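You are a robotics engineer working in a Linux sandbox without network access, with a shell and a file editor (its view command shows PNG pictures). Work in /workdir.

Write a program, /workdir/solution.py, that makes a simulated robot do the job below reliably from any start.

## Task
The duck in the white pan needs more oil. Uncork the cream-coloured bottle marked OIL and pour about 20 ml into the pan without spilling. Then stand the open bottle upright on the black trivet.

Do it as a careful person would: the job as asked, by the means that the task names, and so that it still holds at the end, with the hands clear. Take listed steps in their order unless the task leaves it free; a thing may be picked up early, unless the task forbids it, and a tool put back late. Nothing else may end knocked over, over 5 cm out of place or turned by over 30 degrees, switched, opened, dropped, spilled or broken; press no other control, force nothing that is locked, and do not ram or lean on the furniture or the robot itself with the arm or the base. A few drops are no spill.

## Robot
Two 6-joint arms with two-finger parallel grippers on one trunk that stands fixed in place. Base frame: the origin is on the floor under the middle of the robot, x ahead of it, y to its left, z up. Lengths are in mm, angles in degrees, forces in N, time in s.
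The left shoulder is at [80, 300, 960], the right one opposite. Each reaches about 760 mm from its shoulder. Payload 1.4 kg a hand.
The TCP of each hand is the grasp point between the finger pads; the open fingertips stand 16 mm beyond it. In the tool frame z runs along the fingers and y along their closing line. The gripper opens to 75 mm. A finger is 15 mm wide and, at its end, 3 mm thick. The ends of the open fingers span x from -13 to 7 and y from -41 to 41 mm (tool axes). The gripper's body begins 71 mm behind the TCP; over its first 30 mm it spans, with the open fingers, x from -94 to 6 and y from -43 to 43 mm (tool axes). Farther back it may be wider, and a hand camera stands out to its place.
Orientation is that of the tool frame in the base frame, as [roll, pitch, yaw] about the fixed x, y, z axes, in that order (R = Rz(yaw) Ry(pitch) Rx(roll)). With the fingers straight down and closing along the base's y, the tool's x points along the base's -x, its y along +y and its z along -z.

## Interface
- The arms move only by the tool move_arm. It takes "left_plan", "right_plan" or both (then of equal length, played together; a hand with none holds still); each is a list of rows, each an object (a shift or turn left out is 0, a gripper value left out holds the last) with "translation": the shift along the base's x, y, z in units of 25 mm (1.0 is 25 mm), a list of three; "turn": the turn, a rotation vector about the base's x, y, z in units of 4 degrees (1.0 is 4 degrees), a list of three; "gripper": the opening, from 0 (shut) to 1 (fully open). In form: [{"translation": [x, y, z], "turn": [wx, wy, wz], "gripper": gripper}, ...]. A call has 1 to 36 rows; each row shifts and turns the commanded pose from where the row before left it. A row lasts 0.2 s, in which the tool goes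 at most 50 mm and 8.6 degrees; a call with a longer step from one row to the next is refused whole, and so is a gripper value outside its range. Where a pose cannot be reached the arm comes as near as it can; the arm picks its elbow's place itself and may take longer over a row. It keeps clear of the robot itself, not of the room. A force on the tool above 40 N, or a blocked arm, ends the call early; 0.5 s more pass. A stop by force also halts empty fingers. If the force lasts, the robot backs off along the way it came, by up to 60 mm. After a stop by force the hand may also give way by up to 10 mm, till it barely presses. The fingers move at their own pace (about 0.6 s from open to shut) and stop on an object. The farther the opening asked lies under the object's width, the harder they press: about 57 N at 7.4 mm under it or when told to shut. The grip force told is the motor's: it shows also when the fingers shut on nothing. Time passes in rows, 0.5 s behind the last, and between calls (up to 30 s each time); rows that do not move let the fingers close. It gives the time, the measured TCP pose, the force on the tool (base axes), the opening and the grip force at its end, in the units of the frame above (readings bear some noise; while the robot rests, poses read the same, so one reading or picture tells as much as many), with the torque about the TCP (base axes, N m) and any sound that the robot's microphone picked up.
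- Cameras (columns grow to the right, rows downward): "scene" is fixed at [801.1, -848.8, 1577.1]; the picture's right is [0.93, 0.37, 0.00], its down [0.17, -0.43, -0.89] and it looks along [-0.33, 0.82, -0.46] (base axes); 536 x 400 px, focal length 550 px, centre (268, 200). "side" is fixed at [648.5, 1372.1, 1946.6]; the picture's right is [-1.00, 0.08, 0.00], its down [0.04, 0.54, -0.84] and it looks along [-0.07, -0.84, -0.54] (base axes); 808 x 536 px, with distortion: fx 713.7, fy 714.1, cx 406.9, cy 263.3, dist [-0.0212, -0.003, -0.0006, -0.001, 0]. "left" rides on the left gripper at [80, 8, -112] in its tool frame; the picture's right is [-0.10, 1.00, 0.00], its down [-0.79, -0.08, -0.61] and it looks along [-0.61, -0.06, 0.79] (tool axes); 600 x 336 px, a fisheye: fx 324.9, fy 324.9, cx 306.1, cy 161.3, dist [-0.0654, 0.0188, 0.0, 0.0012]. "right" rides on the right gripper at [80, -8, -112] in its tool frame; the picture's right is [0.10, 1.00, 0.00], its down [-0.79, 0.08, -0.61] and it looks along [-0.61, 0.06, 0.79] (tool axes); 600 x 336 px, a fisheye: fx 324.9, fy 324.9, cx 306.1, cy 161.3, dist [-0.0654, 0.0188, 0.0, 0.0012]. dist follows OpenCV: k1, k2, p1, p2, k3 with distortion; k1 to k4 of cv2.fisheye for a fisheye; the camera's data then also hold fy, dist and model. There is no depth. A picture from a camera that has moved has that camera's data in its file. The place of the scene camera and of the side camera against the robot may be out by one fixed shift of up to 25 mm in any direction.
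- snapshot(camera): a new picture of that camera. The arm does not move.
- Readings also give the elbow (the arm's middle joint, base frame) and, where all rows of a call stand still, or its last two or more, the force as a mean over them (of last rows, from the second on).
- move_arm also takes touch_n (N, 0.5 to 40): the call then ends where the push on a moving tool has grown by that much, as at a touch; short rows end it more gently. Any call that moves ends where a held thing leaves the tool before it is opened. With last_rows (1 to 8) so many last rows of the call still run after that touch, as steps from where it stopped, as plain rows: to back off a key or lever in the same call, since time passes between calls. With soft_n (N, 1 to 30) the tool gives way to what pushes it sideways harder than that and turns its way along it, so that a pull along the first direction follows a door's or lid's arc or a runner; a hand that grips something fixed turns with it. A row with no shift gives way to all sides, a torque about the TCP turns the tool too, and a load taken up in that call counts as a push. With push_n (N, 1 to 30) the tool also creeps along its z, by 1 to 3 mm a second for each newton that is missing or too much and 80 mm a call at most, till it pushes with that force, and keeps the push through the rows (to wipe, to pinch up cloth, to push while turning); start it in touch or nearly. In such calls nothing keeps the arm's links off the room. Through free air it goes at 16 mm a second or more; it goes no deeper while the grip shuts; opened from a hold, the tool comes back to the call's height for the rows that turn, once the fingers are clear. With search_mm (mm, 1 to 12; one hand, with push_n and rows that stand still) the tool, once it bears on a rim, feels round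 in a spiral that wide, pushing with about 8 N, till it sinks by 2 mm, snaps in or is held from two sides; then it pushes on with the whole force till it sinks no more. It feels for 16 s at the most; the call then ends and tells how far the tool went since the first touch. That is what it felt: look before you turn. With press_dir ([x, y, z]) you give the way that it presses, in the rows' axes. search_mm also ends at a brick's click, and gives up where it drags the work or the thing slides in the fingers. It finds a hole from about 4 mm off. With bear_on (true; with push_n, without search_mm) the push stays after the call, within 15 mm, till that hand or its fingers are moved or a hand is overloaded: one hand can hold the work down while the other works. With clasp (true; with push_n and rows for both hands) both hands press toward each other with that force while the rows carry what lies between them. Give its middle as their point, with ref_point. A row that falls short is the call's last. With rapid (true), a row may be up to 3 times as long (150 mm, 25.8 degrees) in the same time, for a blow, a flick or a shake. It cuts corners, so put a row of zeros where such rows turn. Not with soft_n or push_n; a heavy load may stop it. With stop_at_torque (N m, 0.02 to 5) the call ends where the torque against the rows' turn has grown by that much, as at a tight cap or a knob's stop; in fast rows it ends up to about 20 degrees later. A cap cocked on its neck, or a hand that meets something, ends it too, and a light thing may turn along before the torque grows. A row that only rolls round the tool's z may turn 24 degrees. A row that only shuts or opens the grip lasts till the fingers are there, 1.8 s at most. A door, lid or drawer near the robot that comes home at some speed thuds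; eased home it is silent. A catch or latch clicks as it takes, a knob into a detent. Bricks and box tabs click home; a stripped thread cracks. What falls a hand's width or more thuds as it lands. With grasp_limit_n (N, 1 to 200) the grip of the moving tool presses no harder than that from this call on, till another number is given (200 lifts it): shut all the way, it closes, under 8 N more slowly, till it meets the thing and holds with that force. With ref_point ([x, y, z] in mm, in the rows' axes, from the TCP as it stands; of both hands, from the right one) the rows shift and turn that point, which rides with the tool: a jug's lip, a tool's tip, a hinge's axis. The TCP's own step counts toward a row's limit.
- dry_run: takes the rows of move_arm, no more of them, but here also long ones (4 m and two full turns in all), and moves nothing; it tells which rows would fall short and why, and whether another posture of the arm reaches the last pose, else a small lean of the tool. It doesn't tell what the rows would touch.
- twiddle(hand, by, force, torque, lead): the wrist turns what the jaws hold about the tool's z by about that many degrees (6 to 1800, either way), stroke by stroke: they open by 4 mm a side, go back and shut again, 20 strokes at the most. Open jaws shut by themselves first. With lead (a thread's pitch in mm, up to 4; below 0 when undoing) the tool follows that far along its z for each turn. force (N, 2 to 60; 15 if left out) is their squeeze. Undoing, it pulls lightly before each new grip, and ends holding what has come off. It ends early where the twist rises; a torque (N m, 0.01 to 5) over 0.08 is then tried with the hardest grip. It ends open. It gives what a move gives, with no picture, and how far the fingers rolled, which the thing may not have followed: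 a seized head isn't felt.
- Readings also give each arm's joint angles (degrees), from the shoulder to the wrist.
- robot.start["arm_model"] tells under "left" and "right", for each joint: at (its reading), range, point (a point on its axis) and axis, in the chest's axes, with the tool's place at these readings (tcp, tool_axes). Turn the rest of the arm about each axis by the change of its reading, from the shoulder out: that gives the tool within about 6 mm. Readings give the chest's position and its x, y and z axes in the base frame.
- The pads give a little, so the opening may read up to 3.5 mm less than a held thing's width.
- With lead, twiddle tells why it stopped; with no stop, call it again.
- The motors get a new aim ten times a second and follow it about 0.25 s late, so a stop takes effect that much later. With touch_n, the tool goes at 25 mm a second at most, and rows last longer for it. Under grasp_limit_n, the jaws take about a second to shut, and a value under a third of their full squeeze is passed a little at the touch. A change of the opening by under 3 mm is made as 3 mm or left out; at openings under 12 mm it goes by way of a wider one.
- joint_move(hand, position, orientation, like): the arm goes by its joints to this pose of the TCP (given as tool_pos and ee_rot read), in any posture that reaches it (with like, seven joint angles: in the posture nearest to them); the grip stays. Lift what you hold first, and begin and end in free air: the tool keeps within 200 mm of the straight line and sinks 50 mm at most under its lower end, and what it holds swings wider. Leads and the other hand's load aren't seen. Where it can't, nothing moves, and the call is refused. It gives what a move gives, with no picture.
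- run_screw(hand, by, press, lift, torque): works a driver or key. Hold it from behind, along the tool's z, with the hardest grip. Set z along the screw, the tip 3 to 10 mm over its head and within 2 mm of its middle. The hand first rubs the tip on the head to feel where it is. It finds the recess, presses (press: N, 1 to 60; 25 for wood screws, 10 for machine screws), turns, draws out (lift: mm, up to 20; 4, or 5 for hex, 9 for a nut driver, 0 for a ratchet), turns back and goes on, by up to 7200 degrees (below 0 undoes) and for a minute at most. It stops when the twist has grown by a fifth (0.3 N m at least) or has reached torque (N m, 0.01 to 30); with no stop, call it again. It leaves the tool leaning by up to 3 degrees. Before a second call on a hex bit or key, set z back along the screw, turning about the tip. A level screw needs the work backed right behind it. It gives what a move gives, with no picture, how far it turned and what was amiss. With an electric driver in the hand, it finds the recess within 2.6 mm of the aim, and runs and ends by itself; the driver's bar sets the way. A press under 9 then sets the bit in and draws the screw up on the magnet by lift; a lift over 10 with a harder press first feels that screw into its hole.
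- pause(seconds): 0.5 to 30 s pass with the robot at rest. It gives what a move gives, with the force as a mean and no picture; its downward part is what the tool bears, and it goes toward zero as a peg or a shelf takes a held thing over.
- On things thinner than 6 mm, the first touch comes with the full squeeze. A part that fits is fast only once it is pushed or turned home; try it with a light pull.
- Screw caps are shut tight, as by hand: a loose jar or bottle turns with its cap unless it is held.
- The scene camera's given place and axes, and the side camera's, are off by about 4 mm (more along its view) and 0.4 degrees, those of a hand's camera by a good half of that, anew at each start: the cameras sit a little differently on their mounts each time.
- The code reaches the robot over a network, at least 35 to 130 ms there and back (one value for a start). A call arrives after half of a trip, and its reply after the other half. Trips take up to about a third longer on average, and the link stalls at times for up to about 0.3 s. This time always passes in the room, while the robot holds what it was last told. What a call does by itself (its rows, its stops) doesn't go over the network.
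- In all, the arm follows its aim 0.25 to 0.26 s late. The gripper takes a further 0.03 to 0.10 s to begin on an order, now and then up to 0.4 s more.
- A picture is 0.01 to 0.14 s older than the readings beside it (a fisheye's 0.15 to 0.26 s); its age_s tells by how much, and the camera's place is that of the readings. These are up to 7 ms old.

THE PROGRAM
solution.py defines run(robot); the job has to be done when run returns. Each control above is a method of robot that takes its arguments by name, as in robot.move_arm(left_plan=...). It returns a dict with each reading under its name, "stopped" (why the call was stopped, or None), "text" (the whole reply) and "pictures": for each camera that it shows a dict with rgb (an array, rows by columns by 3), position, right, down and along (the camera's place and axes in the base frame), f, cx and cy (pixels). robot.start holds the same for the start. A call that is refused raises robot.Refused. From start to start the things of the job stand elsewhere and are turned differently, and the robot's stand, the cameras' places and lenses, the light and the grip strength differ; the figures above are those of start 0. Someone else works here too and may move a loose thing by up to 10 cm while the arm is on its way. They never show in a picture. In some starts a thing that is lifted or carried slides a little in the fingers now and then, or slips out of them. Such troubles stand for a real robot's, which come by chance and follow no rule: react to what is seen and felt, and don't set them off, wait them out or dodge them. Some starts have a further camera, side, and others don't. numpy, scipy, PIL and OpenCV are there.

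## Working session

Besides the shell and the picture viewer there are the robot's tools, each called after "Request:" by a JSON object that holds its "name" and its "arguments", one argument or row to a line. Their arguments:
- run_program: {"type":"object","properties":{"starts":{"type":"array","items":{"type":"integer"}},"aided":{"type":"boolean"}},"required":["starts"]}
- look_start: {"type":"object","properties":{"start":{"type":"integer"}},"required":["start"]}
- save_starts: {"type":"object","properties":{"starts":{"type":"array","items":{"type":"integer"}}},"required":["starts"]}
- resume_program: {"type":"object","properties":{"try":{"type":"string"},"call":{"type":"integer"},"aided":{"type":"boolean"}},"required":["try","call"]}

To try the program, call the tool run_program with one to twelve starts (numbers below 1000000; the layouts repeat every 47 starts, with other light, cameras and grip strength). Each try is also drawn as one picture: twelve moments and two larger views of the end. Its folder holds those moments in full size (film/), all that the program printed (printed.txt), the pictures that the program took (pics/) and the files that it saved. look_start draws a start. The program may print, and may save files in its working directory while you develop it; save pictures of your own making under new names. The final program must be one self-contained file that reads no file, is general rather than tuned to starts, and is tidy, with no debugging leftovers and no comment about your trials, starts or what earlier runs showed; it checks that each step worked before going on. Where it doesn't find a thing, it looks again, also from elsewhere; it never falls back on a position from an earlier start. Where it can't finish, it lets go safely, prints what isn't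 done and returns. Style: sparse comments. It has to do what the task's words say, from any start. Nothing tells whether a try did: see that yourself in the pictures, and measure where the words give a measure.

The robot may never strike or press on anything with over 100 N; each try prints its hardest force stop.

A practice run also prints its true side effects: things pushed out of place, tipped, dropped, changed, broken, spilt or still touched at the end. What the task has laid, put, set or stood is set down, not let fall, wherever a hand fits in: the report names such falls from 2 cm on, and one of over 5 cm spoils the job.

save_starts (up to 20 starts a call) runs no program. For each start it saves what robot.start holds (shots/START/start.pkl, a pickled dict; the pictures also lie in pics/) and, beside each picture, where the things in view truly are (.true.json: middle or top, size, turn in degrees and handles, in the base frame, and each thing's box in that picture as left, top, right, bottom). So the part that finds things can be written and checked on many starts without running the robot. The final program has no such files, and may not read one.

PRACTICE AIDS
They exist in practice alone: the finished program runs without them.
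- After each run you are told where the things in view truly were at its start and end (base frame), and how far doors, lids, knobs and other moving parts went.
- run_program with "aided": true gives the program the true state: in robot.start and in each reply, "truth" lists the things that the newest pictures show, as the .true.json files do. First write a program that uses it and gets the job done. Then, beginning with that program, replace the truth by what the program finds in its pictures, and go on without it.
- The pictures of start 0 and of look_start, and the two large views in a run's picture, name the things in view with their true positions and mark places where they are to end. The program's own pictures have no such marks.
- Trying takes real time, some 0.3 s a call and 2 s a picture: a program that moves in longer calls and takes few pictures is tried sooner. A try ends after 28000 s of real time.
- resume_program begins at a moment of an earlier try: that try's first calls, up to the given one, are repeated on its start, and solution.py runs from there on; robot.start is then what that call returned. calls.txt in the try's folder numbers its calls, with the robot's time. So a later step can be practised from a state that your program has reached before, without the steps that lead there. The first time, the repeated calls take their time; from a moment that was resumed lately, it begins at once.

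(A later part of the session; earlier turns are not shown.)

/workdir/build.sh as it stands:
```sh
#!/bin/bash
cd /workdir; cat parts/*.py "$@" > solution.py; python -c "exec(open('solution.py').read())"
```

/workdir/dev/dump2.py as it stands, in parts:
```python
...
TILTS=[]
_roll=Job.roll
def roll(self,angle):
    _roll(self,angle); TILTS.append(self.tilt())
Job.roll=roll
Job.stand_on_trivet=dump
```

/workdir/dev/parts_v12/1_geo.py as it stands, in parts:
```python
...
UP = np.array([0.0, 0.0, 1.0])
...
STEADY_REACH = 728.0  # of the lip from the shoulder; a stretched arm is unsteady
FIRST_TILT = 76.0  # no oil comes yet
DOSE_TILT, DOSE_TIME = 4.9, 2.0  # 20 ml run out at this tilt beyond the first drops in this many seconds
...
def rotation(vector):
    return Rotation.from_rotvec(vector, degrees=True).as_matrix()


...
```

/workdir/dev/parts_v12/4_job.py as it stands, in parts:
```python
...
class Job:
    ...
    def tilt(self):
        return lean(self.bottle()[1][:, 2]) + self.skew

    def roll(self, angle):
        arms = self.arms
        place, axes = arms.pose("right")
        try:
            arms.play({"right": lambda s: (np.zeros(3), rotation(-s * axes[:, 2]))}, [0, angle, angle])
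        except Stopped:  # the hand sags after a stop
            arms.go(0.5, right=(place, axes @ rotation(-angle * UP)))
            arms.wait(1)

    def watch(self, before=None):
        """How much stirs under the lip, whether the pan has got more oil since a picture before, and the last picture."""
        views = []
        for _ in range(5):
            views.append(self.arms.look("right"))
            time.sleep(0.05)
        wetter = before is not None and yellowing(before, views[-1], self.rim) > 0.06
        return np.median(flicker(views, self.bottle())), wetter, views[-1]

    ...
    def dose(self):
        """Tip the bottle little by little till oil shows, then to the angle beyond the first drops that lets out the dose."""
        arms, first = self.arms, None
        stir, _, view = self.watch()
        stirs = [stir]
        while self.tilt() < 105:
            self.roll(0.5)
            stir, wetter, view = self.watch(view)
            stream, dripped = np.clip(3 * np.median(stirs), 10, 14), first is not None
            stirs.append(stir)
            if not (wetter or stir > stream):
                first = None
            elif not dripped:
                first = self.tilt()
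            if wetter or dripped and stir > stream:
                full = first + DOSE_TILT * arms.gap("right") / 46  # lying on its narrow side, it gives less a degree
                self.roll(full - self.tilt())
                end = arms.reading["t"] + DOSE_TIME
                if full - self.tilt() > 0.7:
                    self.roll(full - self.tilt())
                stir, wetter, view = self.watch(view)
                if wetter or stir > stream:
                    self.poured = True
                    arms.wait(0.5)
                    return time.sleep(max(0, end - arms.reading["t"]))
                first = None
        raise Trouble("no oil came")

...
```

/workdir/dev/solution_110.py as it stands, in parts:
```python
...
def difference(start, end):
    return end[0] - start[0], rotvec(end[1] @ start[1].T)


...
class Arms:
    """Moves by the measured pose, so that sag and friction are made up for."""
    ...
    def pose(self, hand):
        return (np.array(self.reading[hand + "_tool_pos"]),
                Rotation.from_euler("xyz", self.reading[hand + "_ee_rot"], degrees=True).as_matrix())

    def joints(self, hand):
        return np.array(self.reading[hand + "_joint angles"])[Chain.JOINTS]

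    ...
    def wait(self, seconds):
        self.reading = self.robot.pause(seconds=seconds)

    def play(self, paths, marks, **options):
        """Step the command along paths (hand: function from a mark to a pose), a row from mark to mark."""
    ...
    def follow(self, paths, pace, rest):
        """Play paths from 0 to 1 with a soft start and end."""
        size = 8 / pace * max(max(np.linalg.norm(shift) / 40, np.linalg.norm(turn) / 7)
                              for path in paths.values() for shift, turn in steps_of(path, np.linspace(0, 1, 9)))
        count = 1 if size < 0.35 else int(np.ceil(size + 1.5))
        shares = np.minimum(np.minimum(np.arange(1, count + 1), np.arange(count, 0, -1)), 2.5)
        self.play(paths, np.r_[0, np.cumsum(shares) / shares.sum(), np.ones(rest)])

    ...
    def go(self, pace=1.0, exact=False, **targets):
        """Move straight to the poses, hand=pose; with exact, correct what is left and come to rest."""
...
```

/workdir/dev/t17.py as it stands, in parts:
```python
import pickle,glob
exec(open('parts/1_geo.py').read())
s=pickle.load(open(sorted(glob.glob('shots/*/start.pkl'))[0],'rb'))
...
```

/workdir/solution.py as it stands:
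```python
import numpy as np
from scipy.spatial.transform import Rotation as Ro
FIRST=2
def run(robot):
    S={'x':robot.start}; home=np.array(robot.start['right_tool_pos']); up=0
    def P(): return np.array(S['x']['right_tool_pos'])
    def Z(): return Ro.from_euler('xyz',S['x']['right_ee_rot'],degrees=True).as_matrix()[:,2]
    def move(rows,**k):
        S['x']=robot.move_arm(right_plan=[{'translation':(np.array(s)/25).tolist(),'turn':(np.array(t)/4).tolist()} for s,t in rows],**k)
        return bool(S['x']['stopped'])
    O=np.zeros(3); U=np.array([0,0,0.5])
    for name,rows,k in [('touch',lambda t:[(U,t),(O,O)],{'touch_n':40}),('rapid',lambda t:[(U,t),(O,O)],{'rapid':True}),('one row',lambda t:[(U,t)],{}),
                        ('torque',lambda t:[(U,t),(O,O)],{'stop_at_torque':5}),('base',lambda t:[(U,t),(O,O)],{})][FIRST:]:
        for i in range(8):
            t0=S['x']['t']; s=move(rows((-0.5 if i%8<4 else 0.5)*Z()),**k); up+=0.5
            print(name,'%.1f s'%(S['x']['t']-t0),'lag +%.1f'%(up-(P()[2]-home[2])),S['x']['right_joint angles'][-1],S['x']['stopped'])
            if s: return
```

```bash
cd /workdir; python - <<'E'
p='parts/4_job.py'; s=open(p).read()
old=s[s.index('    def roll(self, angle):'):s.index('    def watch(self, before=None):')]
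new='''    def roll(self, angle):
        """Tip the bottle on; gives False after a stop, at which the hand sags and oil may slop out."""
        arms = self.arms
        place, axes = arms.pose("right")
        with suppress(Stopped):
            arms.play({"right": lambda s: (np.zeros(3), rotation(-s * axes[:, 2]))}, [0, angle, angle])
            return True
        if arms.pose("right")[0][2] < self.rim[2] + LEAST_HEIGHT:
            arms.go(0.5, right=(place, axes @ rotation(-angle * UP)))
        arms.wait(1)
        return False

'''
s=s.replace(old,new)
a='''            self.roll(0.5)
            stir, wetter, view = self.watch(view)
'''
b='''            steady = self.roll(0.5)
            stir, wetter, view = self.watch(view if steady else None)
'''
assert a in s; s=s.replace(a,b); open(p,'w').write(s)
p='parts/1_geo.py'; s=open(p).read()
a='FIRST_TILT = 76.0'
s=s.replace(a,'LEAST_HEIGHT = 55.0  # of the pouring hand over the rim\n'+a); open(p,'w').write(s)
p='dev/dump2.py'; s=open(p).read()
s=s.replace("    _roll(self,angle); TILTS.append(self.tilt())\n","    r=_roll(self,angle); TILTS.append(self.tilt())\n    if not r: print('stop at tilt %.1f, height %.0f'%(self.tilt(),self.arms.pose('right')[0][2]-self.rim[2]))\n    return r\n"); open(p,'w').write(s)
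E
./build.sh; diff dev/solution_110.py solution.py; cp solution.py dev/solution_118.py; ./build.sh dev/dump2.py; tail -22 solution.py | head -8
```

```text
28a29
> LEAST_HEIGHT = 55.0  # of the pouring hand over the rim
964a966
>         """Tip the bottle on; gives False after a stop, at which the hand sags and oil may slop out."""
967c969
<         try:
---
>         with suppress(Stopped):
969c971,972
<         except Stopped:  # the hand sags after a stop
---
>             return True
>         if arms.pose("right")[0][2] < self.rim[2] + LEAST_HEIGHT:
971c974,975
<             arms.wait(1)
---
>         arms.wait(1)
>         return False
1026,1027c1030,1031
<             self.roll(0.5)
<             stir, wetter, view = self.watch(view)
---
>             steady = self.roll(0.5)
>             stir, wetter, view = self.watch(view if steady else None)
def dump(self):
    arms=self.arms; robot=arms.robot
    def axes(): return arms.pose('right')[1]
    def move(shift=(0,0,0),turn=(0,0,0),n=2):
        row={'translation':(np.array(shift)/25/n).tolist(),'turn':(np.array(turn)/4/n).tolist()}
        arms.reading=x=robot.move_arm(right_plan=[row]*n+[{'translation':[0,0,0]}])
        if x['stopped']: print(x['stopped'])
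    p=lambda:arms.pose('right')[0]
```

Request:
{"name": "run_program", "arguments": {
  "starts": [1207,1019,1066,1160,1254,1200,1203,1204,1206,1210]
}}

```text
start 1207: the program ran to its end; ended at 265 s after 476 calls; force stops 0; side effects: spilled 39 ml or g; oil is still touched; something was spilt; picture: runs/118_start1207/film.png
truly, at the start (base frame, mm): oil bottle middle [437.0, -170.0, 976.0], turned -99.0 degrees; shallow casserole pan middle [770.0, -160.0, 934.0], turned -90.0 degrees; trivet top [459.0, 35.0, 918.0], turned 96.0 degrees; trivet middle [459.0, 35.0, 909.0], turned 96.0 degrees; cork stopper middle [437.0, -170.0, 1055.0], turned -99.0 degrees; top drawer unit drawer middle [640.0, 300.0, 777.0], slid to 0.0 (shut 0.0, open 635.0); steel mixing bowl middle [715.0, 350.0, 950.0], turned -90.0 degrees; right zone key middle [624.0, -300.0, 905.0], slid to -0.0 (shut 0.0, open 2.0); middle zone key middle [624.0, -245.0, 905.0], slid to -0.0 (shut 0.0, open 2.0)
truly, at the end (base frame, mm): oil bottle middle [508.0, -223.0, 1075.0], turned -84.0 degrees; shallow casserole pan middle [770.0, -160.0, 934.0], turned -90.0 degrees; trivet top [459.0, 35.0, 918.0], turned 96.0 degrees; middle zone key middle [624.0, -245.0, 905.0], slid to -0.0 (shut 0.0, open 2.0); left zone key middle [624.0, -190.0, 905.0], slid to -0.0 (shut 0.0, open 2.0); right zone key middle [624.0, -300.0, 905.0], slid to -0.0 (shut 0.0, open 2.0); duck piece middle [665.0, -186.0, 921.0], turned -91.0 degrees; duck piece middle [679.0, -240.0, 921.0], turned -90.0 degrees; plus key middle [624.0, -125.0, 905.0], slid to -0.0 (shut 0.0, open 2.0); duck piece middle [690.0, -204.0, 923.0], turned -90.0 degrees; duck piece middle [697.0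, -255.0, 924.0], turned -69.0 degrees; duck piece middle [685.0, -156.0, 919.0], turned -90.0 degrees; minus key middle [624.0, -85.0, 905.0], slid to -0.0 (shut 0.0, open 2.0); duck piece middle [704.0, -220.0, 920.0], turned -90.0 degrees; duck piece middle [668.0, -96.0, 924.0], turned -90.0 degrees; cork stopper middle [480.0, 242.0, 913.0], turned 83.0 degrees
truly, parts that move: top drawer unit drawer slides from 0 (shut) to 635 (open) mm: 0 at the start, 0 to 0 on the way, 0 at the end; right zone key slides from 0 (shut) to 2 (open) mm: -0 at the start, -0 to -0 on the way, -0 at the end; middle zone key slides from 0 (shut) to 2 (open) mm: -0 at the start, -0 to -0 on the way, -0 at the end; left zone key slides from 0 (shut) to 2 (open) mm: -0 at the start, -0 to -0 on the way, -0 at the end; plus key slides from 0 (shut) to 2 (open) mm: -0 at the start, -0 to -0 on the way, -0 at the end; minus key slides from 0 (shut) to 2 (open) mm: -0 at the start, -0 to -0 on the way, -0 at the end; hob power key slides from 0 (shut) to 2 (open) mm: -0 at the start, -0 to -0 on the way, -0 at the end
stop at tilt 74.2, height 66
stop at tilt 78.1, height 42
stop at tilt 79.2, height 34
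stop at tilt 87.5, height 14
stop at tilt 98.4, height -0
gap 48.4 grip 94 dumped at 108 tilts [95.03 95.43 98.42 99.39]

start 1019: the program ran to its end; ended at 247 s after 425 calls; force stops 0; side effects: spilled 57 ml or g; oil is still touched; something was spilt; picture: runs/118_start1019/film.png
truly, at the start (base frame, mm): oil bottle middle [437.0, -170.0, 976.0], turned -99.0 degrees; shallow casserole pan middle [770.0, -160.0, 934.0], turned -90.0 degrees; trivet top [459.0, 35.0, 918.0], turned 96.0 degrees; trivet middle [459.0, 35.0, 909.0], turned 96.0 degrees; cork stopper middle [437.0, -170.0, 1055.0], turned -99.0 degrees; top drawer unit drawer middle [640.0, 300.0, 777.0], slid to 0.0 (shut 0.0, open 635.0); steel mixing bowl middle [715.0, 350.0, 950.0], turned -90.0 degrees; right zone key middle [624.0, -300.0, 905.0], slid to -0.0 (shut 0.0, open 2.0); middle zone key middle [624.0, -245.0, 905.0], slid to -0.0 (shut 0.0, open 2.0)
truly, at the end (base frame, mm): oil bottle middle [503.0, -227.0, 1078.0], turned -88.0 degrees; shallow casserole pan middle [770.0, -160.0, 934.0], turned -90.0 degrees; trivet top [459.0, 35.0, 918.0], turned 96.0 degrees; middle zone key middle [624.0, -245.0, 905.0], slid to -0.0 (shut 0.0, open 2.0); left zone key middle [624.0, -190.0, 905.0], slid to -0.0 (shut 0.0, open 2.0); right zone key middle [624.0, -300.0, 905.0], slid to -0.0 (shut 0.0, open 2.0); duck piece middle [665.0, -186.0, 921.0], turned -90.0 degrees; plus key middle [624.0, -125.0, 905.0], slid to -0.0 (shut 0.0, open 2.0); duck piece middle [690.0, -204.0, 923.0], turned -90.0 degrees; duck piece middle [704.0, -258.0, 924.0], turned -90.0 degrees; minus key middle [624.0, -85.0, 905.0], slid to -0.0 (shut 0.0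, open 2.0); duck piece middle [704.0, -220.0, 920.0], turned -90.0 degrees; duck piece middle [668.0, -96.0, 924.0], turned -90.0 degrees; cork stopper middle [477.0, 242.0, 913.0], turned 83.0 degrees; duck piece middle [709.0, -173.0, 918.0], turned -90.0 degrees; duck piece middle [720.0, -268.0, 921.0], turned -90.0 degrees
truly, parts that move: top drawer unit drawer slides from 0 (shut) to 635 (open) mm: 0 at the start, 0 to 0 on the way, 0 at the end; right zone key slides from 0 (shut) to 2 (open) mm: -0 at the start, -0 to -0 on the way, -0 at the end; middle zone key slides from 0 (shut) to 2 (open) mm: -0 at the start, -0 to -0 on the way, -0 at the end; left zone key slides from 0 (shut) to 2 (open) mm: -0 at the start, -0 to -0 on the way, -0 at the end; plus key slides from 0 (shut) to 2 (open) mm: -0 at the start, -0 to -0 on the way, -0 at the end; minus key slides from 0 (shut) to 2 (open) mm: -0 at the start, -0 to -0 on the way, -0 at the end; hob power key slides from 0 (shut) to 2 (open) mm: -0 at the start, -0 to -0 on the way, -0 at the end
stop at tilt 79.4, height 62
stop at tilt 88.7, height 38
gap 48.6 grip 83 dumped at 114 tilts [ 95.32  95.81  96.38 100.53]

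start 1066: the program ran to its end; ended at 242 s after 432 calls; force stops 0; side effects: spilled 51 ml or g; oil is still touched; something was spilt; picture: runs/118_start1066/film.png
truly, at the start (base frame, mm): oil bottle middle [437.0, -170.0, 976.0], turned -99.0 degrees; shallow casserole pan middle [770.0, -160.0, 934.0], turned -90.0 degrees; trivet top [459.0, 35.0, 918.0], turned 96.0 degrees; trivet middle [459.0, 35.0, 909.0], turned 96.0 degrees; cork stopper middle [437.0, -170.0, 1055.0], turned -99.0 degrees; top drawer unit drawer middle [640.0, 300.0, 777.0], slid to 0.0 (shut 0.0, open 635.0); steel mixing bowl middle [715.0, 350.0, 950.0], turned -90.0 degrees; right zone key middle [624.0, -300.0, 905.0], slid to -0.0 (shut 0.0, open 2.0); middle zone key middle [624.0, -245.0, 905.0], slid to -0.0 (shut 0.0, open 2.0)
truly, at the end (base frame, mm): oil bottle middle [506.0, -226.0, 1072.0], turned -87.0 degrees; shallow casserole pan middle [770.0, -160.0, 934.0], turned -90.0 degrees; trivet top [459.0, 35.0, 918.0], turned 96.0 degrees; middle zone key middle [624.0, -245.0, 905.0], slid to -0.0 (shut 0.0, open 2.0); left zone key middle [624.0, -190.0, 905.0], slid to -0.0 (shut 0.0, open 2.0); right zone key middle [624.0, -300.0, 905.0], slid to -0.0 (shut 0.0, open 2.0); duck piece middle [665.0, -186.0, 921.0], turned -90.0 degrees; duck piece middle [680.0, -240.0, 921.0], turned -90.0 degrees; plus key middle [624.0, -125.0, 905.0], slid to -0.0 (shut 0.0, open 2.0); duck piece middle [689.0, -204.0, 923.0], turned -90.0 degrees; duck piece middle [685.0, -157.0, 919.0], turned -90.0 degrees; duck piece middle [704.0, -258.0, 924.0], turned -90.0 degrees; minus key middle [624.0, -85.0, 905.0], slid to -0.0 (shut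 0.0, open 2.0); duck piece middle [704.0, -220.0, 920.0], turned -90.0 degrees; cork stopper middle [472.0, 240.0, 913.0], turned 83.0 degrees; duck piece middle [669.0, -96.0, 924.0], turned -90.0 degrees
truly, parts that move: top drawer unit drawer slides from 0 (shut) to 635 (open) mm: 0 at the start, 0 to 0 on the way, 0 at the end; right zone key slides from 0 (shut) to 2 (open) mm: -0 at the start, -0 to -0 on the way, -0 at the end; middle zone key slides from 0 (shut) to 2 (open) mm: -0 at the start, -0 to -0 on the way, -0 at the end; left zone key slides from 0 (shut) to 2 (open) mm: -0 at the start, -0 to -0 on the way, -0 at the end; plus key slides from 0 (shut) to 2 (open) mm: -0 at the start, -0 to -0 on the way, -0 at the end; minus key slides from 0 (shut) to 2 (open) mm: -0 at the start, -0 to -0 on the way, -0 at the end; hob power key slides from 0 (shut) to 2 (open) mm: -0 at the start, -0 to -0 on the way, -0 at the end
stop at tilt 75.2, height 56
stop at tilt 80.3, height 37
stop at tilt 87.6, height 25
gap 48.4 grip 96 dumped at 111 tilts [94.   94.26 98.31 99.24]

start 1160: the program ran to its end; ended at 279 s after 439 calls; force stops 0; side effects: spilled 64 ml or g; oil is still touched; something was spilt; picture: runs/118_start1160/film.png
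truly, at the start (base frame, mm): oil bottle middle [437.0, -170.0, 976.0], turned -99.0 degrees; shallow casserole pan middle [770.0, -160.0, 934.0], turned -90.0 degrees; trivet top [459.0, 35.0, 918.0], turned 96.0 degrees; trivet middle [459.0, 35.0, 909.0], turned 96.0 degrees; cork stopper middle [437.0, -170.0, 1055.0], turned -99.0 degrees; top drawer unit drawer middle [640.0, 300.0, 777.0], slid to 0.0 (shut 0.0, open 635.0); steel mixing bowl middle [715.0, 350.0, 950.0], turned -90.0 degrees; right zone key middle [624.0, -300.0, 905.0], slid to -0.0 (shut 0.0, open 2.0); middle zone key middle [624.0, -245.0, 905.0], slid to -0.0 (shut 0.0, open 2.0)
truly, at the end (base frame, mm): oil bottle middle [505.0, -226.0, 1084.0], turned -84.0 degrees; shallow casserole pan middle [770.0, -160.0, 934.0], turned -90.0 degrees; trivet top [459.0, 35.0, 918.0], turned 96.0 degrees; middle zone key middle [624.0, -245.0, 905.0], slid to -0.0 (shut 0.0, open 2.0); left zone key middle [624.0, -190.0, 905.0], slid to -0.0 (shut 0.0, open 2.0); right zone key middle [624.0, -300.0, 905.0], slid to -0.0 (shut 0.0, open 2.0); duck piece middle [665.0, -186.0, 921.0], turned -90.0 degrees; plus key middle [624.0, -125.0, 905.0], slid to -0.0 (shut 0.0, open 2.0); duck piece middle [680.0, -240.0, 921.0], turned -90.0 degrees; duck piece middle [690.0, -204.0, 923.0], turned -90.0 degrees; duck piece middle [685.0, -157.0, 919.0], turned -90.0 degrees; duck piece middle [704.0, -258.0, 924.0], turned -90.0 degrees; minus key middle [624.0, -85.0, 905.0], slid to -0.0 (shut 0.0, open 2.0); duck piece middle [704.0, -220.0, 920.0], turned -90.0 degrees; duck piece middle [668.0, -96.0, 924.0], turned -90.0 degrees; cork stopper middle [476.0, 243.0, 913.0], turned 83.0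 degrees
truly, parts that move: top drawer unit drawer slides from 0 (shut) to 635 (open) mm: 0 at the start, 0 to 0 on the way, 0 at the end; right zone key slides from 0 (shut) to 2 (open) mm: -0 at the start, -0 to -0 on the way, -0 at the end; middle zone key slides from 0 (shut) to 2 (open) mm: -0 at the start, -0 to -0 on the way, -0 at the end; left zone key slides from 0 (shut) to 2 (open) mm: -0 at the start, -0 to -0 on the way, -0 at the end; plus key slides from 0 (shut) to 2 (open) mm: -0 at the start, -0 to -0 on the way, -0 at the end; minus key slides from 0 (shut) to 2 (open) mm: -0 at the start, -0 to -0 on the way, -0 at the end; hob power key slides from 0 (shut) to 2 (open) mm: -0 at the start, -0 to -0 on the way, -0 at the end
stop at tilt 74.0, height 67
stop at tilt 79.6, height 47
stop at tilt 83.3, height 33
stop at tilt 83.4, height 25
stop at tilt 85.7, height 13
gap 48.5 grip 86 dumped at 111 tilts [91.58 92.16 95.72 96.84]

start 1254: the program ran to its end; ended at 216 s after 374 calls; force stops 0; side effects: spilled 54 ml or g; oil is still touched; something was spilt; picture: runs/118_start1254/film.png
truly, at the start (base frame, mm): oil bottle middle [437.0, -170.0, 976.0], turned -99.0 degrees; shallow casserole pan middle [770.0, -160.0, 934.0], turned -90.0 degrees; trivet top [459.0, 35.0, 918.0], turned 96.0 degrees; trivet middle [459.0, 35.0, 909.0], turned 96.0 degrees; cork stopper middle [437.0, -170.0, 1055.0], turned -99.0 degrees; top drawer unit drawer middle [640.0, 300.0, 777.0], slid to 0.0 (shut 0.0, open 635.0); steel mixing bowl middle [715.0, 350.0, 950.0], turned -90.0 degrees; right zone key middle [624.0, -300.0, 905.0], slid to -0.0 (shut 0.0, open 2.0); middle zone key middle [624.0, -245.0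, 905.0], slid to -0.0 (shut 0.0, open 2.0)
truly, at the end (base frame, mm): oil bottle middle [506.0, -226.0, 1080.0], turned -88.0 degrees; shallow casserole pan middle [770.0, -160.0, 934.0], turned -90.0 degrees; trivet top [459.0, 35.0, 918.0], turned 96.0 degrees; middle zone key middle [624.0, -245.0, 905.0], slid to -0.0 (shut 0.0, open 2.0); left zone key middle [624.0, -190.0, 905.0], slid to -0.0 (shut 0.0, open 2.0); right zone key middle [624.0, -300.0, 905.0], slid to -0.0 (shut 0.0, open 2.0); duck piece middle [665.0, -186.0, 921.0], turned -90.0 degrees; plus key middle [624.0, -125.0, 905.0], slid to -0.0 (shut 0.0, open 2.0); duck piece middle [680.0, -240.0, 921.0], turned -90.0 degrees; duck piece middle [690.0, -204.0, 923.0], turned -90.0 degrees; duck piece middle [685.0, -157.0, 919.0], turned -90.0 degrees; duck piece middle [704.0, -258.0, 924.0], turned -90.0 degrees; minus key middle [624.0, -85.0, 905.0], slid to -0.0 (shut 0.0, open 2.0); duck piece middle [704.0, -220.0, 920.0], turned -90.0 degrees; duck piece middle [668.0, -96.0, 924.0], turned -90.0 degrees; cork stopper middle [477.0, 242.0, 913.0], turned 83.0 degrees
truly, parts that move: top drawer unit drawer slides from 0 (shut) to 635 (open) mm: 0 at the start, 0 to 0 on the way, 0 at the end; right zone key slides from 0 (shut) to 2 (open) mm: -0 at the start, -0 to -0 on the way, -0 at the end; middle zone key slides from 0 (shut) to 2 (open) mm: -0 at the start, -0 to -0 on the way, -0 at the end; left zone key slides from 0 (shut) to 2 (open) mm: -0 at the start, -0 to -0 on the way, -0 at the end; plus key slides from 0 (shut) to 2 (open) mm: -0 at the start, -0 to -0 on the way, -0 at the end; minus key slides from 0 (shut) to 2 (open) mm: -0 at the start, -0 to -0 on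 the way, -0 at the end; hob power key slides from 0 (shut) to 2 (open) mm: -0 at the start, -0 to -0 on the way, -0 at the end
stop at tilt 79.6, height 59
stop at tilt 90.0, height 34
gap 48.4 grip 88 dumped at 112 tilts [ 95.3   95.76  96.54 100.32]

start 1200: the program ran to its end; ended at 224 s after 343 calls; force stops 0; side effects: spilled 74 ml or g; oil is still touched; something was spilt; picture: runs/118_start1200/film.png
truly, at the start (base frame, mm): oil bottle middle [422.0, -93.0, 976.0], turned 178.0 degrees; shallow casserole pan middle [770.0, -10.0, 934.0], turned -90.0 degrees; trivet top [409.0, 249.0, 918.0], turned -106.0 degrees; trivet middle [409.0, 249.0, 909.0], turned -106.0 degrees; hob power key middle [624.0, 110.0, 905.0], slid to -0.0 (shut 0.0, open 2.0); cork stopper middle [422.0, -93.0, 1055.0], turned 178.0 degrees; minus key middle [624.0, 65.0, 905.0], slid to -0.0 (shut 0.0, open 2.0); slotted turner middle [758.0, 317.0, 916.0], turned -2.0 degrees; plus key middle [624.0, 25.0, 905.0], slid to -0.0 (shut 0.0, open 2.0); top drawer unit drawer middle [640.0, 450.0, 777.0], slid to 0.0 (shut 0.0, open 635.0)
truly, at the end (base frame, mm): oil bottle middle [496.0, -221.0, 1092.0], turned -166.0 degrees; shallow casserole pan middle [770.0, -10.0, 934.0], turned -90.0 degrees; trivet top [409.0, 249.0, 918.0], turned -106.0 degrees; right zone key middle [624.0, -150.0, 905.0], slid to -0.0 (shut 0.0, open 2.0); trivet middle [409.0, 249.0, 909.0], turned -106.0 degrees; middle zone key middle [624.0, -95.0, 905.0], slid to -0.0 (shut 0.0, open 2.0); duck piece middle [680.0, -90.0, 921.0], turned -90.0 degrees; duck piece middle [704.0, -108.0, 924.0], turned -90.0 degrees; left zone key middle [624.0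, -40.0, 905.0], slid to -0.0 (shut 0.0, open 2.0); duck piece middle [720.0, -118.0, 921.0], turned -90.0 degrees; cork stopper middle [435.0, 456.0, 913.0], turned 24.0 degrees; duck piece middle [665.0, -36.0, 921.0], turned -90.0 degrees; duck piece middle [690.0, -54.0, 923.0], turned -90.0 degrees; duck piece middle [704.0, -70.0, 920.0], turned -90.0 degrees; spoon rest middle [743.0, -225.0, 915.0], turned -89.0 degrees; duck piece middle [728.0, -94.0, 922.0], turned -90.0 degrees
truly, parts that move: hob power key slides from 0 (shut) to 2 (open) mm: -0 at the start, -0 to -0 on the way, -0 at the end; minus key slides from 0 (shut) to 2 (open) mm: -0 at the start, -0 to -0 on the way, -0 at the end; plus key slides from 0 (shut) to 2 (open) mm: -0 at the start, -0 to -0 on the way, -0 at the end; top drawer unit drawer slides from 0 (shut) to 635 (open) mm: 0 at the start, 0 to 0 on the way, 0 at the end; right zone key slides from 0 (shut) to 2 (open) mm: -0 at the start, -0 to -0 on the way, -0 at the end; middle zone key slides from 0 (shut) to 2 (open) mm: -0 at the start, -0 to -0 on the way, -0 at the end; left zone key slides from 0 (shut) to 2 (open) mm: -0 at the start, -0 to -0 on the way, -0 at the end; top pan drawer unit pan drawer slides from 0 (shut) to 635 (open) mm: 0 at the start, 0 to 0 on the way, 0 at the end
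gap 42.6 grip 96 dumped at 108 tilts [88.62 89.1  89.58 93.54]

start 1203: the program ran to its end; ended at 211 s after 276 calls; force stops 0; side effects: spilled 75 ml or g; oil is still touched; something was spilt; picture: runs/118_start1203/film.png
truly, at the start (base frame, mm): oil bottle middle [455.0, 108.0, 976.0], turned 43.0 degrees; shallow casserole pan middle [770.0, -10.0, 934.0], turned -90.0 degrees; trivet top [438.0, 283.0, 918.0], turned -148.0 degrees; trivet middle [438.0, 283.0, 909.0], turned -148.0 degrees; cork stopper middle [455.0, 108.0, 1055.0], turned 43.0 degrees; hob power key middle [624.0, 110.0, 905.0], slid to -0.0 (shut 0.0, open 2.0); minus key middle [624.0, 65.0, 905.0], slid to -0.0 (shut 0.0, open 2.0); slotted turner middle [758.0, 317.0, 916.0], turned -2.0 degrees; plus key middle [624.0, 25.0, 905.0], slid to -0.0 (shut 0.0, open 2.0)
truly, at the end (base frame, mm): oil bottle middle [494.0, -223.0, 1108.0], turned 13.0 degrees; shallow casserole pan middle [770.0, -10.0, 934.0], turned -90.0 degrees; trivet top [438.0, 283.0, 918.0], turned -148.0 degrees; right zone key middle [624.0, -150.0, 905.0], slid to -0.0 (shut 0.0, open 2.0); trivet middle [438.0, 283.0, 909.0], turned -148.0 degrees; middle zone key middle [624.0, -95.0, 905.0], slid to -0.0 (shut 0.0, open 2.0); duck piece middle [680.0, -90.0, 921.0], turned -90.0 degrees; duck piece middle [704.0, -108.0, 924.0], turned -90.0 degrees; left zone key middle [624.0, -40.0, 905.0], slid to -0.0 (shut 0.0, open 2.0); duck piece middle [720.0, -118.0, 921.0], turned -90.0 degrees; duck piece middle [665.0, -36.0, 921.0], turned -90.0 degrees; duck piece middle [690.0, -54.0, 923.0], turned -90.0 degrees; duck piece middle [704.0, -70.0, 920.0],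 turned -90.0 degrees; spoon rest middle [743.0, -225.0, 915.0], turned -89.0 degrees; duck piece middle [728.0, -94.0, 922.0], turned -90.0 degrees; cork stopper middle [450.0, 500.0, 913.0], turned -154.0 degrees
truly, parts that move: hob power key slides from 0 (shut) to 2 (open) mm: -0 at the start, -0 to -0 on the way, -0 at the end; minus key slides from 0 (shut) to 2 (open) mm: -0 at the start, -0 to -0 on the way, -0 at the end; plus key slides from 0 (shut) to 2 (open) mm: -0 at the start, -0 to -0 on the way, -0 at the end; left zone key slides from 0 (shut) to 2 (open) mm: -0 at the start, -0 to -0 on the way, -0 at the end; middle zone key slides from 0 (shut) to 2 (open) mm: -0 at the start, -0 to -0 on the way, -0 at the end; right zone key slides from 0 (shut) to 2 (open) mm: -0 at the start, -0 to -0 on the way, -0 at the end; top drawer unit drawer slides from 0 (shut) to 635 (open) mm: 0 at the start, 0 to 0 on the way, 0 at the end; top pan drawer unit pan drawer slides from 0 (shut) to 635 (open) mm: 0 at the start, 0 to 0 on the way, 0 at the end
gap 42.6 grip 81 dumped at 112 tilts [86.6  87.09 87.6  91.93]

start 1204: the program ran to its end; ended at 228 s after 324 calls; force stops 0; side effects: spilled 57 ml or g; oil is still touched; something was spilt; picture: runs/118_start1204/film.png
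truly, at the start (base frame, mm): oil bottle middle [566.0, -47.0, 976.0], turned -76.0 degrees; shallow casserole pan middle [770.0, -10.0, 934.0], turned -90.0 degrees; trivet top [419.0, 148.0, 918.0], turned -72.0 degrees; trivet middle [419.0, 148.0, 909.0], turned -72.0 degrees; hob power key middle [624.0, 110.0, 905.0], slid to -0.0 (shut 0.0, open 2.0); minus key middle [624.0, 65.0, 905.0], slid to -0.0 (shut 0.0, open 2.0); cork stopper middle [566.0, -47.0, 1055.0], turned -76.0 degrees; slotted turner middle [758.0, 317.0, 916.0], turned -2.0 degrees; plus key middle [624.0, 25.0, 905.0], slid to -0.0 (shut 0.0, open 2.0); top drawer unit drawer middle [640.0, 450.0, 777.0], slid to 0.0 (shut 0.0, open 635.0)
truly, at the end (base frame, mm): oil bottle middle [491.0, -223.0, 1107.0], turned -77.0 degrees; shallow casserole pan middle [770.0, -10.0, 934.0], turned -90.0 degrees; trivet top [419.0, 148.0, 918.0], turned -72.0 degrees; right zone key middle [624.0, -150.0, 905.0], slid to -0.0 (shut 0.0, open 2.0); middle zone key middle [624.0, -95.0, 905.0], slid to -0.0 (shut 0.0, open 2.0); trivet middle [419.0, 148.0, 909.0], turned -72.0 degrees; cork stopper middle [428.0, 352.0, 913.0], turned 101.0 degrees; duck piece middle [680.0, -90.0, 921.0], turned -90.0 degrees; duck piece middle [704.0, -108.0, 924.0], turned -90.0 degrees; left zone key middle [624.0, -40.0, 905.0], slid to -0.0 (shut 0.0, open 2.0); duck piece middle [720.0, -118.0, 921.0], turned -90.0 degrees; duck piece middle [665.0, -36.0, 921.0], turned -90.0 degrees; duck piece middle [690.0, -54.0, 923.0], turned -90.0 degrees; duck piece middle [704.0, -70.0, 920.0], turned -90.0 degrees; spoon rest middle [743.0, -225.0, 915.0], turned -89.0 degrees; duck piece middle [728.0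, -94.0, 922.0], turned -90.0 degrees
truly, parts that move: hob power key slides from 0 (shut) to 2 (open) mm: -0 at the start, -0 to -0 on the way, -0 at the end; minus key slides from 0 (shut) to 2 (open) mm: -0 at the start, -0 to -0 on the way, -0 at the end; plus key slides from 0 (shut) to 2 (open) mm: -0 at the start, -0 to -0 on the way, -0 at the end; top drawer unit drawer slides from 0 (shut) to 635 (open) mm: 0 at the start, 0 to 0 on the way, 0 at the end; middle zone key slides from 0 (shut) to 2 (open) mm: -0 at the start, -0 to -0 on the way, -0 at the end; right zone key slides from 0 (shut) to 2 (open) mm: -0 at the start, -0 to -0 on the way, -0 at the end; left zone key slides from 0 (shut) to 2 (open) mm: -0 at the start, -0 to -0 on the way, -0 at the end; top pan drawer unit pan drawer slides from 0 (shut) to 635 (open) mm: 0 at the start, 0 to 0 on the way, 0 at the end
gap 48.4 grip 88 dumped at 110 tilts [88.41 88.99 89.58 94.36]

start 1206: the program ran to its end; ended at 226 s after 355 calls; force stops 0; side effects: spilled 55 ml or g; oil is still touched; something was spilt; picture: runs/118_start1206/film.png
truly, at the start (base frame, mm): oil bottle middle [501.0, -173.0, 976.0], turned 82.0 degrees; shallow casserole pan middle [820.0, -210.0, 934.0], turned -90.0 degrees; trivet top [472.0, -9.0, 918.0], turned 147.0 degrees; cork stopper middle [501.0, -173.0, 1055.0], turned 82.0 degrees; trivet middle [472.0, -9.0, 909.0], turned 147.0 degrees; middle zone key middle [674.0, -295.0, 905.0], slid to -0.0 (shut 0.0, open 2.0); right zone key middle [674.0, -350.0, 905.0], slid to -0.0 (shut 0.0, open 2.0); left zone key middle [674.0, -240.0, 905.0], slid to -0.0 (shut 0.0, open 2.0); plus key middle [674.0, -175.0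, 905.0], slid to -0.0 (shut 0.0, open 2.0); top drawer unit drawer middle [690.0, 250.0, 777.0], slid to 0.0 (shut 0.0, open 635.0); minus key middle [674.0, -135.0, 905.0], slid to -0.0 (shut 0.0, open 2.0); duck piece middle [715.0, -236.0, 921.0], turned -90.0 degrees; hob power key middle [674.0, -90.0, 905.0], slid to -0.0 (shut 0.0, open 2.0); duck piece middle [730.0, -290.0, 921.0], turned -90.0 degrees; top pan drawer unit pan drawer middle [689.0, -450.0, 776.0], slid to 0.0 (shut 0.0, open 635.0); duck piece middle [735.0, -207.0, 919.0], turned -90.0 degrees
truly, at the end (base frame, mm): oil bottle middle [499.0, -228.0, 1077.0], turned 84.0 degrees; shallow casserole pan middle [820.0, -210.0, 934.0], turned -90.0 degrees; trivet top [472.0, -9.0, 918.0], turned 147.0 degrees; plus key middle [674.0, -175.0, 905.0], slid to -0.0 (shut 0.0, open 2.0); cork stopper middle [481.0, 192.0, 913.0], turned -103.0 degrees; middle zone key middle [674.0, -295.0, 905.0], slid to -0.0 (shut 0.0, open 2.0); minus key middle [674.0, -135.0, 905.0], slid to -0.0 (shut 0.0, open 2.0); duck piece middle [715.0, -236.0, 921.0], turned -90.0 degrees; trivet middle [472.0, -9.0, 909.0], turned 147.0 degrees; right zone key middle [674.0, -350.0, 905.0], slid to -0.0 (shut 0.0, open 2.0); duck piece middle [718.0, -146.0, 924.0], turned -90.0 degrees; hob power key middle [674.0, -90.0, 905.0], slid to -0.0 (shut 0.0, open 2.0); duck piece middle [735.0, -207.0, 919.0], turned -90.0 degrees; duck piece middle [730.0, -290.0, 921.0], turned -90.0 degrees; duck piece middle [740.0, -254.0, 923.0], turned -90.0 degrees; duck piece middle [741.0, -144.0, 920.0], turned -90.0 degrees
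truly, parts that move: middle zone key slides from 0 (shut) to 2 (open) mm: -0 at the start, -0 to -0 on the way, -0 at the end; right zone key slides from 0 (shut) to 2 (open) mm: -0 at the start, -0 to -0 on the way, -0 at the end; left zone key slides from 0 (shut) to 2 (open) mm: -0 at the start, -0 to -0 on the way, -0 at the end; plus key slides from 0 (shut) to 2 (open) mm: -0 at the start, -0 to -0 on the way, -0 at the end; top drawer unit drawer slides from 0 (shut) to 635 (open) mm: 0 at the start, 0 to 0 on the way, 0 at the end; minus key slides from 0 (shut) to 2 (open) mm: -0 at the start, -0 to -0 on the way, -0 at the end; hob power key slides from 0 (shut) to 2 (open) mm: -0 at the start, -0 to -0 on the way, -0 at the end; top pan drawer unit pan drawer slides from 0 (shut) to 635 (open) mm: 0 at the start, 0 to 0 on the way, 0 at the end
gap 48.3 grip 86 dumped at 121 tilts [92.47 93.08 93.51 97.99]

start 1210: the program ran to its end; ended at 206 s after 291 calls; force stops 0; side effects: spilled 53 ml or g; oil is still touched; something was spilt; picture: runs/118_start1210/film.png
truly, at the start (base frame, mm): oil bottle middle [408.0, -40.0, 976.0], turned -123.0 degrees; shallow casserole pan middle [770.0, -60.0, 934.0], turned -90.0 degrees; trivet top [445.0, 139.0, 918.0], turned 101.0 degrees; trivet middle [445.0, 139.0, 909.0], turned 101.0 degrees; cork stopper middle [408.0, -40.0, 1055.0], turned -123.0 degrees; hob power key middle [624.0, 60.0, 905.0], slid to -0.0 (shut 0.0, open 2.0); top drawer unit drawer middle [640.0, 400.0, 777.0], slid to 0.0 (shut 0.0, open 635.0); slotted turner middle [758.0, 267.0, 916.0], turned -2.0 degrees; minus key middle [624.0, 15.0, 905.0], slid to -0.0 (shut 0.0, open 2.0);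 steel mixing bowl middle [715.0, 450.0, 950.0], turned -90.0 degrees
truly, at the end (base frame, mm): oil bottle middle [503.0, -220.0, 1077.0], turned -172.0 degrees; shallow casserole pan middle [770.0, -60.0, 934.0], turned -90.0 degrees; trivet top [445.0, 139.0, 918.0], turned 101.0 degrees; right zone key middle [624.0, -200.0, 905.0], slid to -0.0 (shut 0.0, open 2.0); middle zone key middle [624.0, -145.0, 905.0], slid to -0.0 (shut 0.0, open 2.0); left zone key middle [624.0, -90.0, 905.0], slid to -0.0 (shut 0.0, open 2.0); duck piece middle [680.0, -140.0, 921.0], turned -90.0 degrees; duck piece middle [704.0, -158.0, 924.0], turned -90.0 degrees; duck piece middle [665.0, -86.0, 921.0], turned -90.0 degrees; trivet middle [445.0, 139.0, 909.0], turned 101.0 degrees; duck piece middle [690.0, -104.0, 923.0], turned -90.0 degrees; cork stopper middle [464.0, 346.0, 913.0], turned 5.0 degrees; duck piece middle [720.0, -168.0, 921.0], turned -90.0 degrees; duck piece middle [704.0, -120.0, 920.0], turned -90.0 degrees; duck piece middle [728.0, -144.0, 922.0], turned -90.0 degrees; plus key middle [624.0, -25.0, 905.0], slid to -0.0 (shut 0.0, open 2.0)
truly, parts that move: hob power key slides from 0 (shut) to 2 (open) mm: -0 at the start, -0 to -0 on the way, -0 at the end; top drawer unit drawer slides from 0 (shut) to 635 (open) mm: 0 at the start, 0 to 0 on the way, 0 at the end; minus key slides from 0 (shut) to 2 (open) mm: -0 at the start, -0 to -0 on the way, -0 at the end; middle zone key slides from 0 (shut) to 2 (open) mm: -0 at the start, -0 to -0 on the way, -0 at the end; left zone key slides from 0 (shut) to 2 (open) mm: -0 at the start, -0 to -0 on the way, -0 at the end; right zone key slides from 0 (shut) to 2 (open) mm: -0 at the start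, -0 to -0 on the way, -0 at the end; plus key slides from 0 (shut) to 2 (open) mm: -0 at the start, -0 to -0 on the way, -0 at the end; top pan drawer unit pan drawer slides from 0 (shut) to 635 (open) mm: 0 at the start, 0 to 0 on the way, 0 at the end
gap 42.6 grip 95 dumped at 104 tilts [86.83 86.8  87.5  91.59]
```

```bash
cd /workdir; cp dev/parts_v12/*.py parts/; ./build.sh; cmp solution.py dev/solution_110.py && echo reverted; cat >> dev/doses.txt <<'E'
run118 (no re-raise; rejected) left: 1207 39, 1019 57, 1066 51, 1160 64, 1254 54, 1200 74, 1203 75, 1204 57, 1206 55, 1210 53 ; total 1207 = 71
E
cat > dev/p_stop.py <<'E'
import numpy as np,time
from scipy.spatial.transform import Rotation as Ro
def run(robot):
    S={'x':robot.start}; home=np.array(robot.start['right_tool_pos'])
    def P(): return np.array(S['x']['right_tool_pos'])
    def Z(): return Ro.from_euler('xyz',S['x']['right_ee_rot'],degrees=True).as_matrix()[:,2]
    def roll(a,n=1):
        q=S['x']['right_joint angles'][-1]; p=P()
        S['x']=robot.move_arm(right_plan=[{'turn':(-a/n*Z()/4).tolist()}]*n+[{'translation':[0,0,0]}])
        print('%s%.1f/%.1f'%('STOP' if S['x']['stopped'] else '',q-S['x']['right_joint angles'][-1],P()[2]-home[2]),end=' '); time.sleep(0.5)
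        return S['x']['stopped']
    for c in range(4):
        for i in range(8):
            if roll(1): return
        roll(-10,3); roll(2); print()
    for i in range(8):
        if roll(0.02): return
E
cp dev/p_stop.py solution.py
```

```text
reverted
```

Request:
{"name": "resume_program", "arguments": {
  "try": "114_start1019",
  "call": 107
}}

```text
start 1019: the program ran to its end; ended at 123 s after 7 calls; force stops 0; side effects: oil tipped; oil is still touched; picture: runs/119_start1019/film.png
truly, at the start (base frame, mm): oil bottle middle [437.0, -170.0, 976.0], turned -99.0 degrees; shallow casserole pan middle [770.0, -160.0, 934.0], turned -90.0 degrees; trivet top [459.0, 35.0, 918.0], turned 96.0 degrees; trivet middle [459.0, 35.0, 909.0], turned 96.0 degrees; cork stopper middle [437.0, -170.0, 1055.0], turned -99.0 degrees; top drawer unit drawer middle [640.0, 300.0, 777.0], slid to 0.0 (shut 0.0, open 635.0); steel mixing bowl middle [715.0, 350.0, 950.0], turned -90.0 degrees; right zone key middle [624.0, -300.0, 905.0], slid to -0.0 (shut 0.0, open 2.0); middle zone key middle [624.0, -245.0, 905.0], slid to -0.0 (shut 0.0, open 2.0)
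truly, at the end (base frame, mm): oil bottle middle [757.0, -231.0, 1028.0], turned -24.0 degrees; shallow casserole pan middle [770.0, -160.0, 934.0], turned -90.0 degrees; trivet top [459.0, 35.0, 918.0], turned 96.0 degrees; duck piece middle [760.0, -249.0, 925.0], turned -90.0 degrees; duck piece middle [761.0, -220.0, 918.0], turned -90.0 degrees; duck piece middle [728.0, -244.0, 922.0], turned -90.0 degrees; duck piece middle [788.0, -205.0, 924.0], turned -90.0 degrees; duck piece middle [765.0, -192.0, 922.0], turned -90.0 degrees; duck piece middle [704.0, -220.0, 920.0], turned -90.0 degrees; duck piece middle [704.0, -258.0, 924.0], turned -90.0 degrees; duck piece middle [792.0, -250.0, 919.0], turned -90.0 degrees; duck piece middle [806.0, -218.0, 923.0], turned -90.0 degrees; duck piece middle [774.0, -274.0, 924.0], turned -90.0 degrees; duck piece middle [720.0, -268.0, 921.0], turned -90.0 degrees; duck piece middle [690.0, -204.0, 923.0], turned -90.0 degrees; duck piece middle [803.0, -265.0, 924.0], turned -90.0 degrees
truly, parts that move: top drawer unit drawer slides from 0 (shut) to 635 (open) mm: 0 at the start, 0 to 0 on the way, 0 at the end; right zone key slides from 0 (shut) to 2 (open) mm: -0 at the start, -0 to -0 on the way, -0 at the end; middle zone key slides from 0 (shut) to 2 (open) mm: -0 at the start, -0 to -0 on the way, -0 at the end
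0.9/-1.3 1.0/-0.8 0.8/-2.0 1.2/-1.3 1.0/-1.2 1.2/-2.2 STOP-0.1/-23.8
```

```bash
cd /workdir; cat > dev/p_stop.py <<'E'
exec(open('/workdir/dev/solution_110.py').read()) if False else None
E
cat parts/*.py > solution.py; cat >> solution.py <<'E'

def run(robot):
    arms=Arms.__new__(Arms); arms.robot,arms.reading=robot,robot.start
    home=arms.pose('right')[0][2]; sink=0; n=0
    while n<34:
        place,axes=arms.pose('right'); q=arms.joints('right')[-1]; n+=1
        try:
            arms.play({"right": lambda s: (-s*sink*UP, rotation(-s*0.5*axes[:, 2]))}, [0,1,1])
            print('%.1f/%.1f'%(q-arms.joints('right')[-1],arms.pose('right')[0][2]-home),end=' '); time.sleep(0.7)
        except Stopped:
            print('STOP %.1f'%(arms.pose('right')[0][2]-home)); sink=1.0
            rise=home+15-arms.pose('right')[0][2]; turn=difference(arms.pose('right'),(place,axes))[1]; t=arms.reading['t']
            try: arms.follow({'right':lambda s:((rise*min(1,2*s)+25*np.sin(np.pi*s))*UP,rotation(min(1,2*s)*turn))},0.5,0)
            except Stopped: print('STOP in lift')
            print('lifted %.1f in %.1f s'%(arms.pose('right')[0][2]-home,arms.reading['t']-t),difference(arms.pose('right'),(place,axes))); arms.wait(1)
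E
```

```text
(no output)
```

Request:
{"name": "resume_program", "arguments": {
  "try": "114_start1019",
  "call": 107
}}

```text
start 1019: the program ran to its end; ended at 190 s after 44 calls; force stops 1, the hardest at 40 N; side effects: oil tipped; oil is still touched; picture: runs/120_start1019/film.png
truly, at the start (base frame, mm): oil bottle middle [437.0, -170.0, 976.0], turned -99.0 degrees; shallow casserole pan middle [770.0, -160.0, 934.0], turned -90.0 degrees; trivet top [459.0, 35.0, 918.0], turned 96.0 degrees; trivet middle [459.0, 35.0, 909.0], turned 96.0 degrees; cork stopper middle [437.0, -170.0, 1055.0], turned -99.0 degrees; top drawer unit drawer middle [640.0, 300.0, 777.0], slid to 0.0 (shut 0.0, open 635.0); steel mixing bowl middle [715.0, 350.0, 950.0], turned -90.0 degrees; right zone key middle [624.0, -300.0, 905.0], slid to -0.0 (shut 0.0, open 2.0); middle zone key middle [624.0, -245.0, 905.0], slid to -0.0 (shut 0.0, open 2.0)
truly, at the end (base frame, mm): oil bottle middle [722.0, -221.0, 978.0], turned 0.0 degrees; shallow casserole pan middle [770.0, -160.0, 934.0], turned -90.0 degrees; trivet top [459.0, 35.0, 918.0], turned 96.0 degrees; duck piece middle [704.0, -220.0, 920.0], turned -90.0 degrees; duck piece middle [690.0, -204.0, 923.0], turned -90.0 degrees; duck piece middle [704.0, -258.0, 924.0], turned -90.0 degrees; duck piece middle [728.0, -244.0, 922.0], turned -90.0 degrees; duck piece middle [680.0, -240.0, 921.0], turned -90.0 degrees; duck piece middle [761.0, -220.0, 918.0], turned -90.0 degrees; duck piece middle [709.0, -173.0, 918.0], turned -90.0 degrees; duck piece middle [760.0, -249.0, 925.0], turned -90.0 degrees; duck piece middle [720.0, -268.0, 921.0], turned -90.0 degrees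; duck piece middle [765.0, -192.0, 922.0], turned -90.0 degrees; duck piece middle [665.0, -186.0, 921.0], turned -90.0 degrees; duck piece middle [685.0, -157.0, 919.0], turned -90.0 degrees; duck piece middle [788.0, -205.0, 924.0], turned -90.0 degrees
truly, parts that move: top drawer unit drawer slides from 0 (shut) to 635 (open) mm: 0 at the start, 0 to 0 on the way, 0 at the end; right zone key slides from 0 (shut) to 2 (open) mm: -0 at the start, -0 to -0 on the way, -0 at the end; middle zone key slides from 0 (shut) to 2 (open) mm: -0 at the start, -0 to -0 on the way, -0 at the end
STOP -20.0
STOP in lift
lifted -17.3 in 2.9 s (array([ 3.2, -0.2, 17.3]), array([ 0.22365797, -5.45159013, -0.06539425]))
0.2/-17.9 0.2/-21.6 0.4/-22.4 0.6/-25.7 0.5/-31.4 0.6/-30.8 0.2/-32.8 0.8/-34.5 0.6/-36.5 0.3/-37.3 0.5/-37.7 0.7/-38.9 0.3/-39.5 0.5/-44.5 STOP -62.7
lifted -12.3 in 3.4 s (array([ -0.6,  -1. , -32.2]), array([ 0.34522573, -2.76659984, -0.1267177 ]))
0.2/-12.1 STOP -30.5
lifted -9.0 in 2.6 s (array([-1.2, -1.1, -3.1]), array([ 0.34050857, -2.76940845, -0.10729576]))
0.3/-12.2 0.5/-12.0 0.4/-13.2 0.7/-15.2 0.4/-16.6 0.4/-17.0 0.7/-16.5 0.6/-19.6 0.2/-20.3 STOP -41.1
lifted -11.7 in 2.8 s (array([-1.8, -1.7, -8.6]), array([ 0.66877944, -3.15194314, -0.23397601]))
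0.2/-12.9 0.3/-9.4 STOP -32.3
lifted -7.5 in 1.6 s (array([ 3.8, -1.4, -1.9]), array([ 0.73759451, -4.75046322, -0.43803511]))
0.1/-68.2 0.0/-69.0 0.3/-71.8
```

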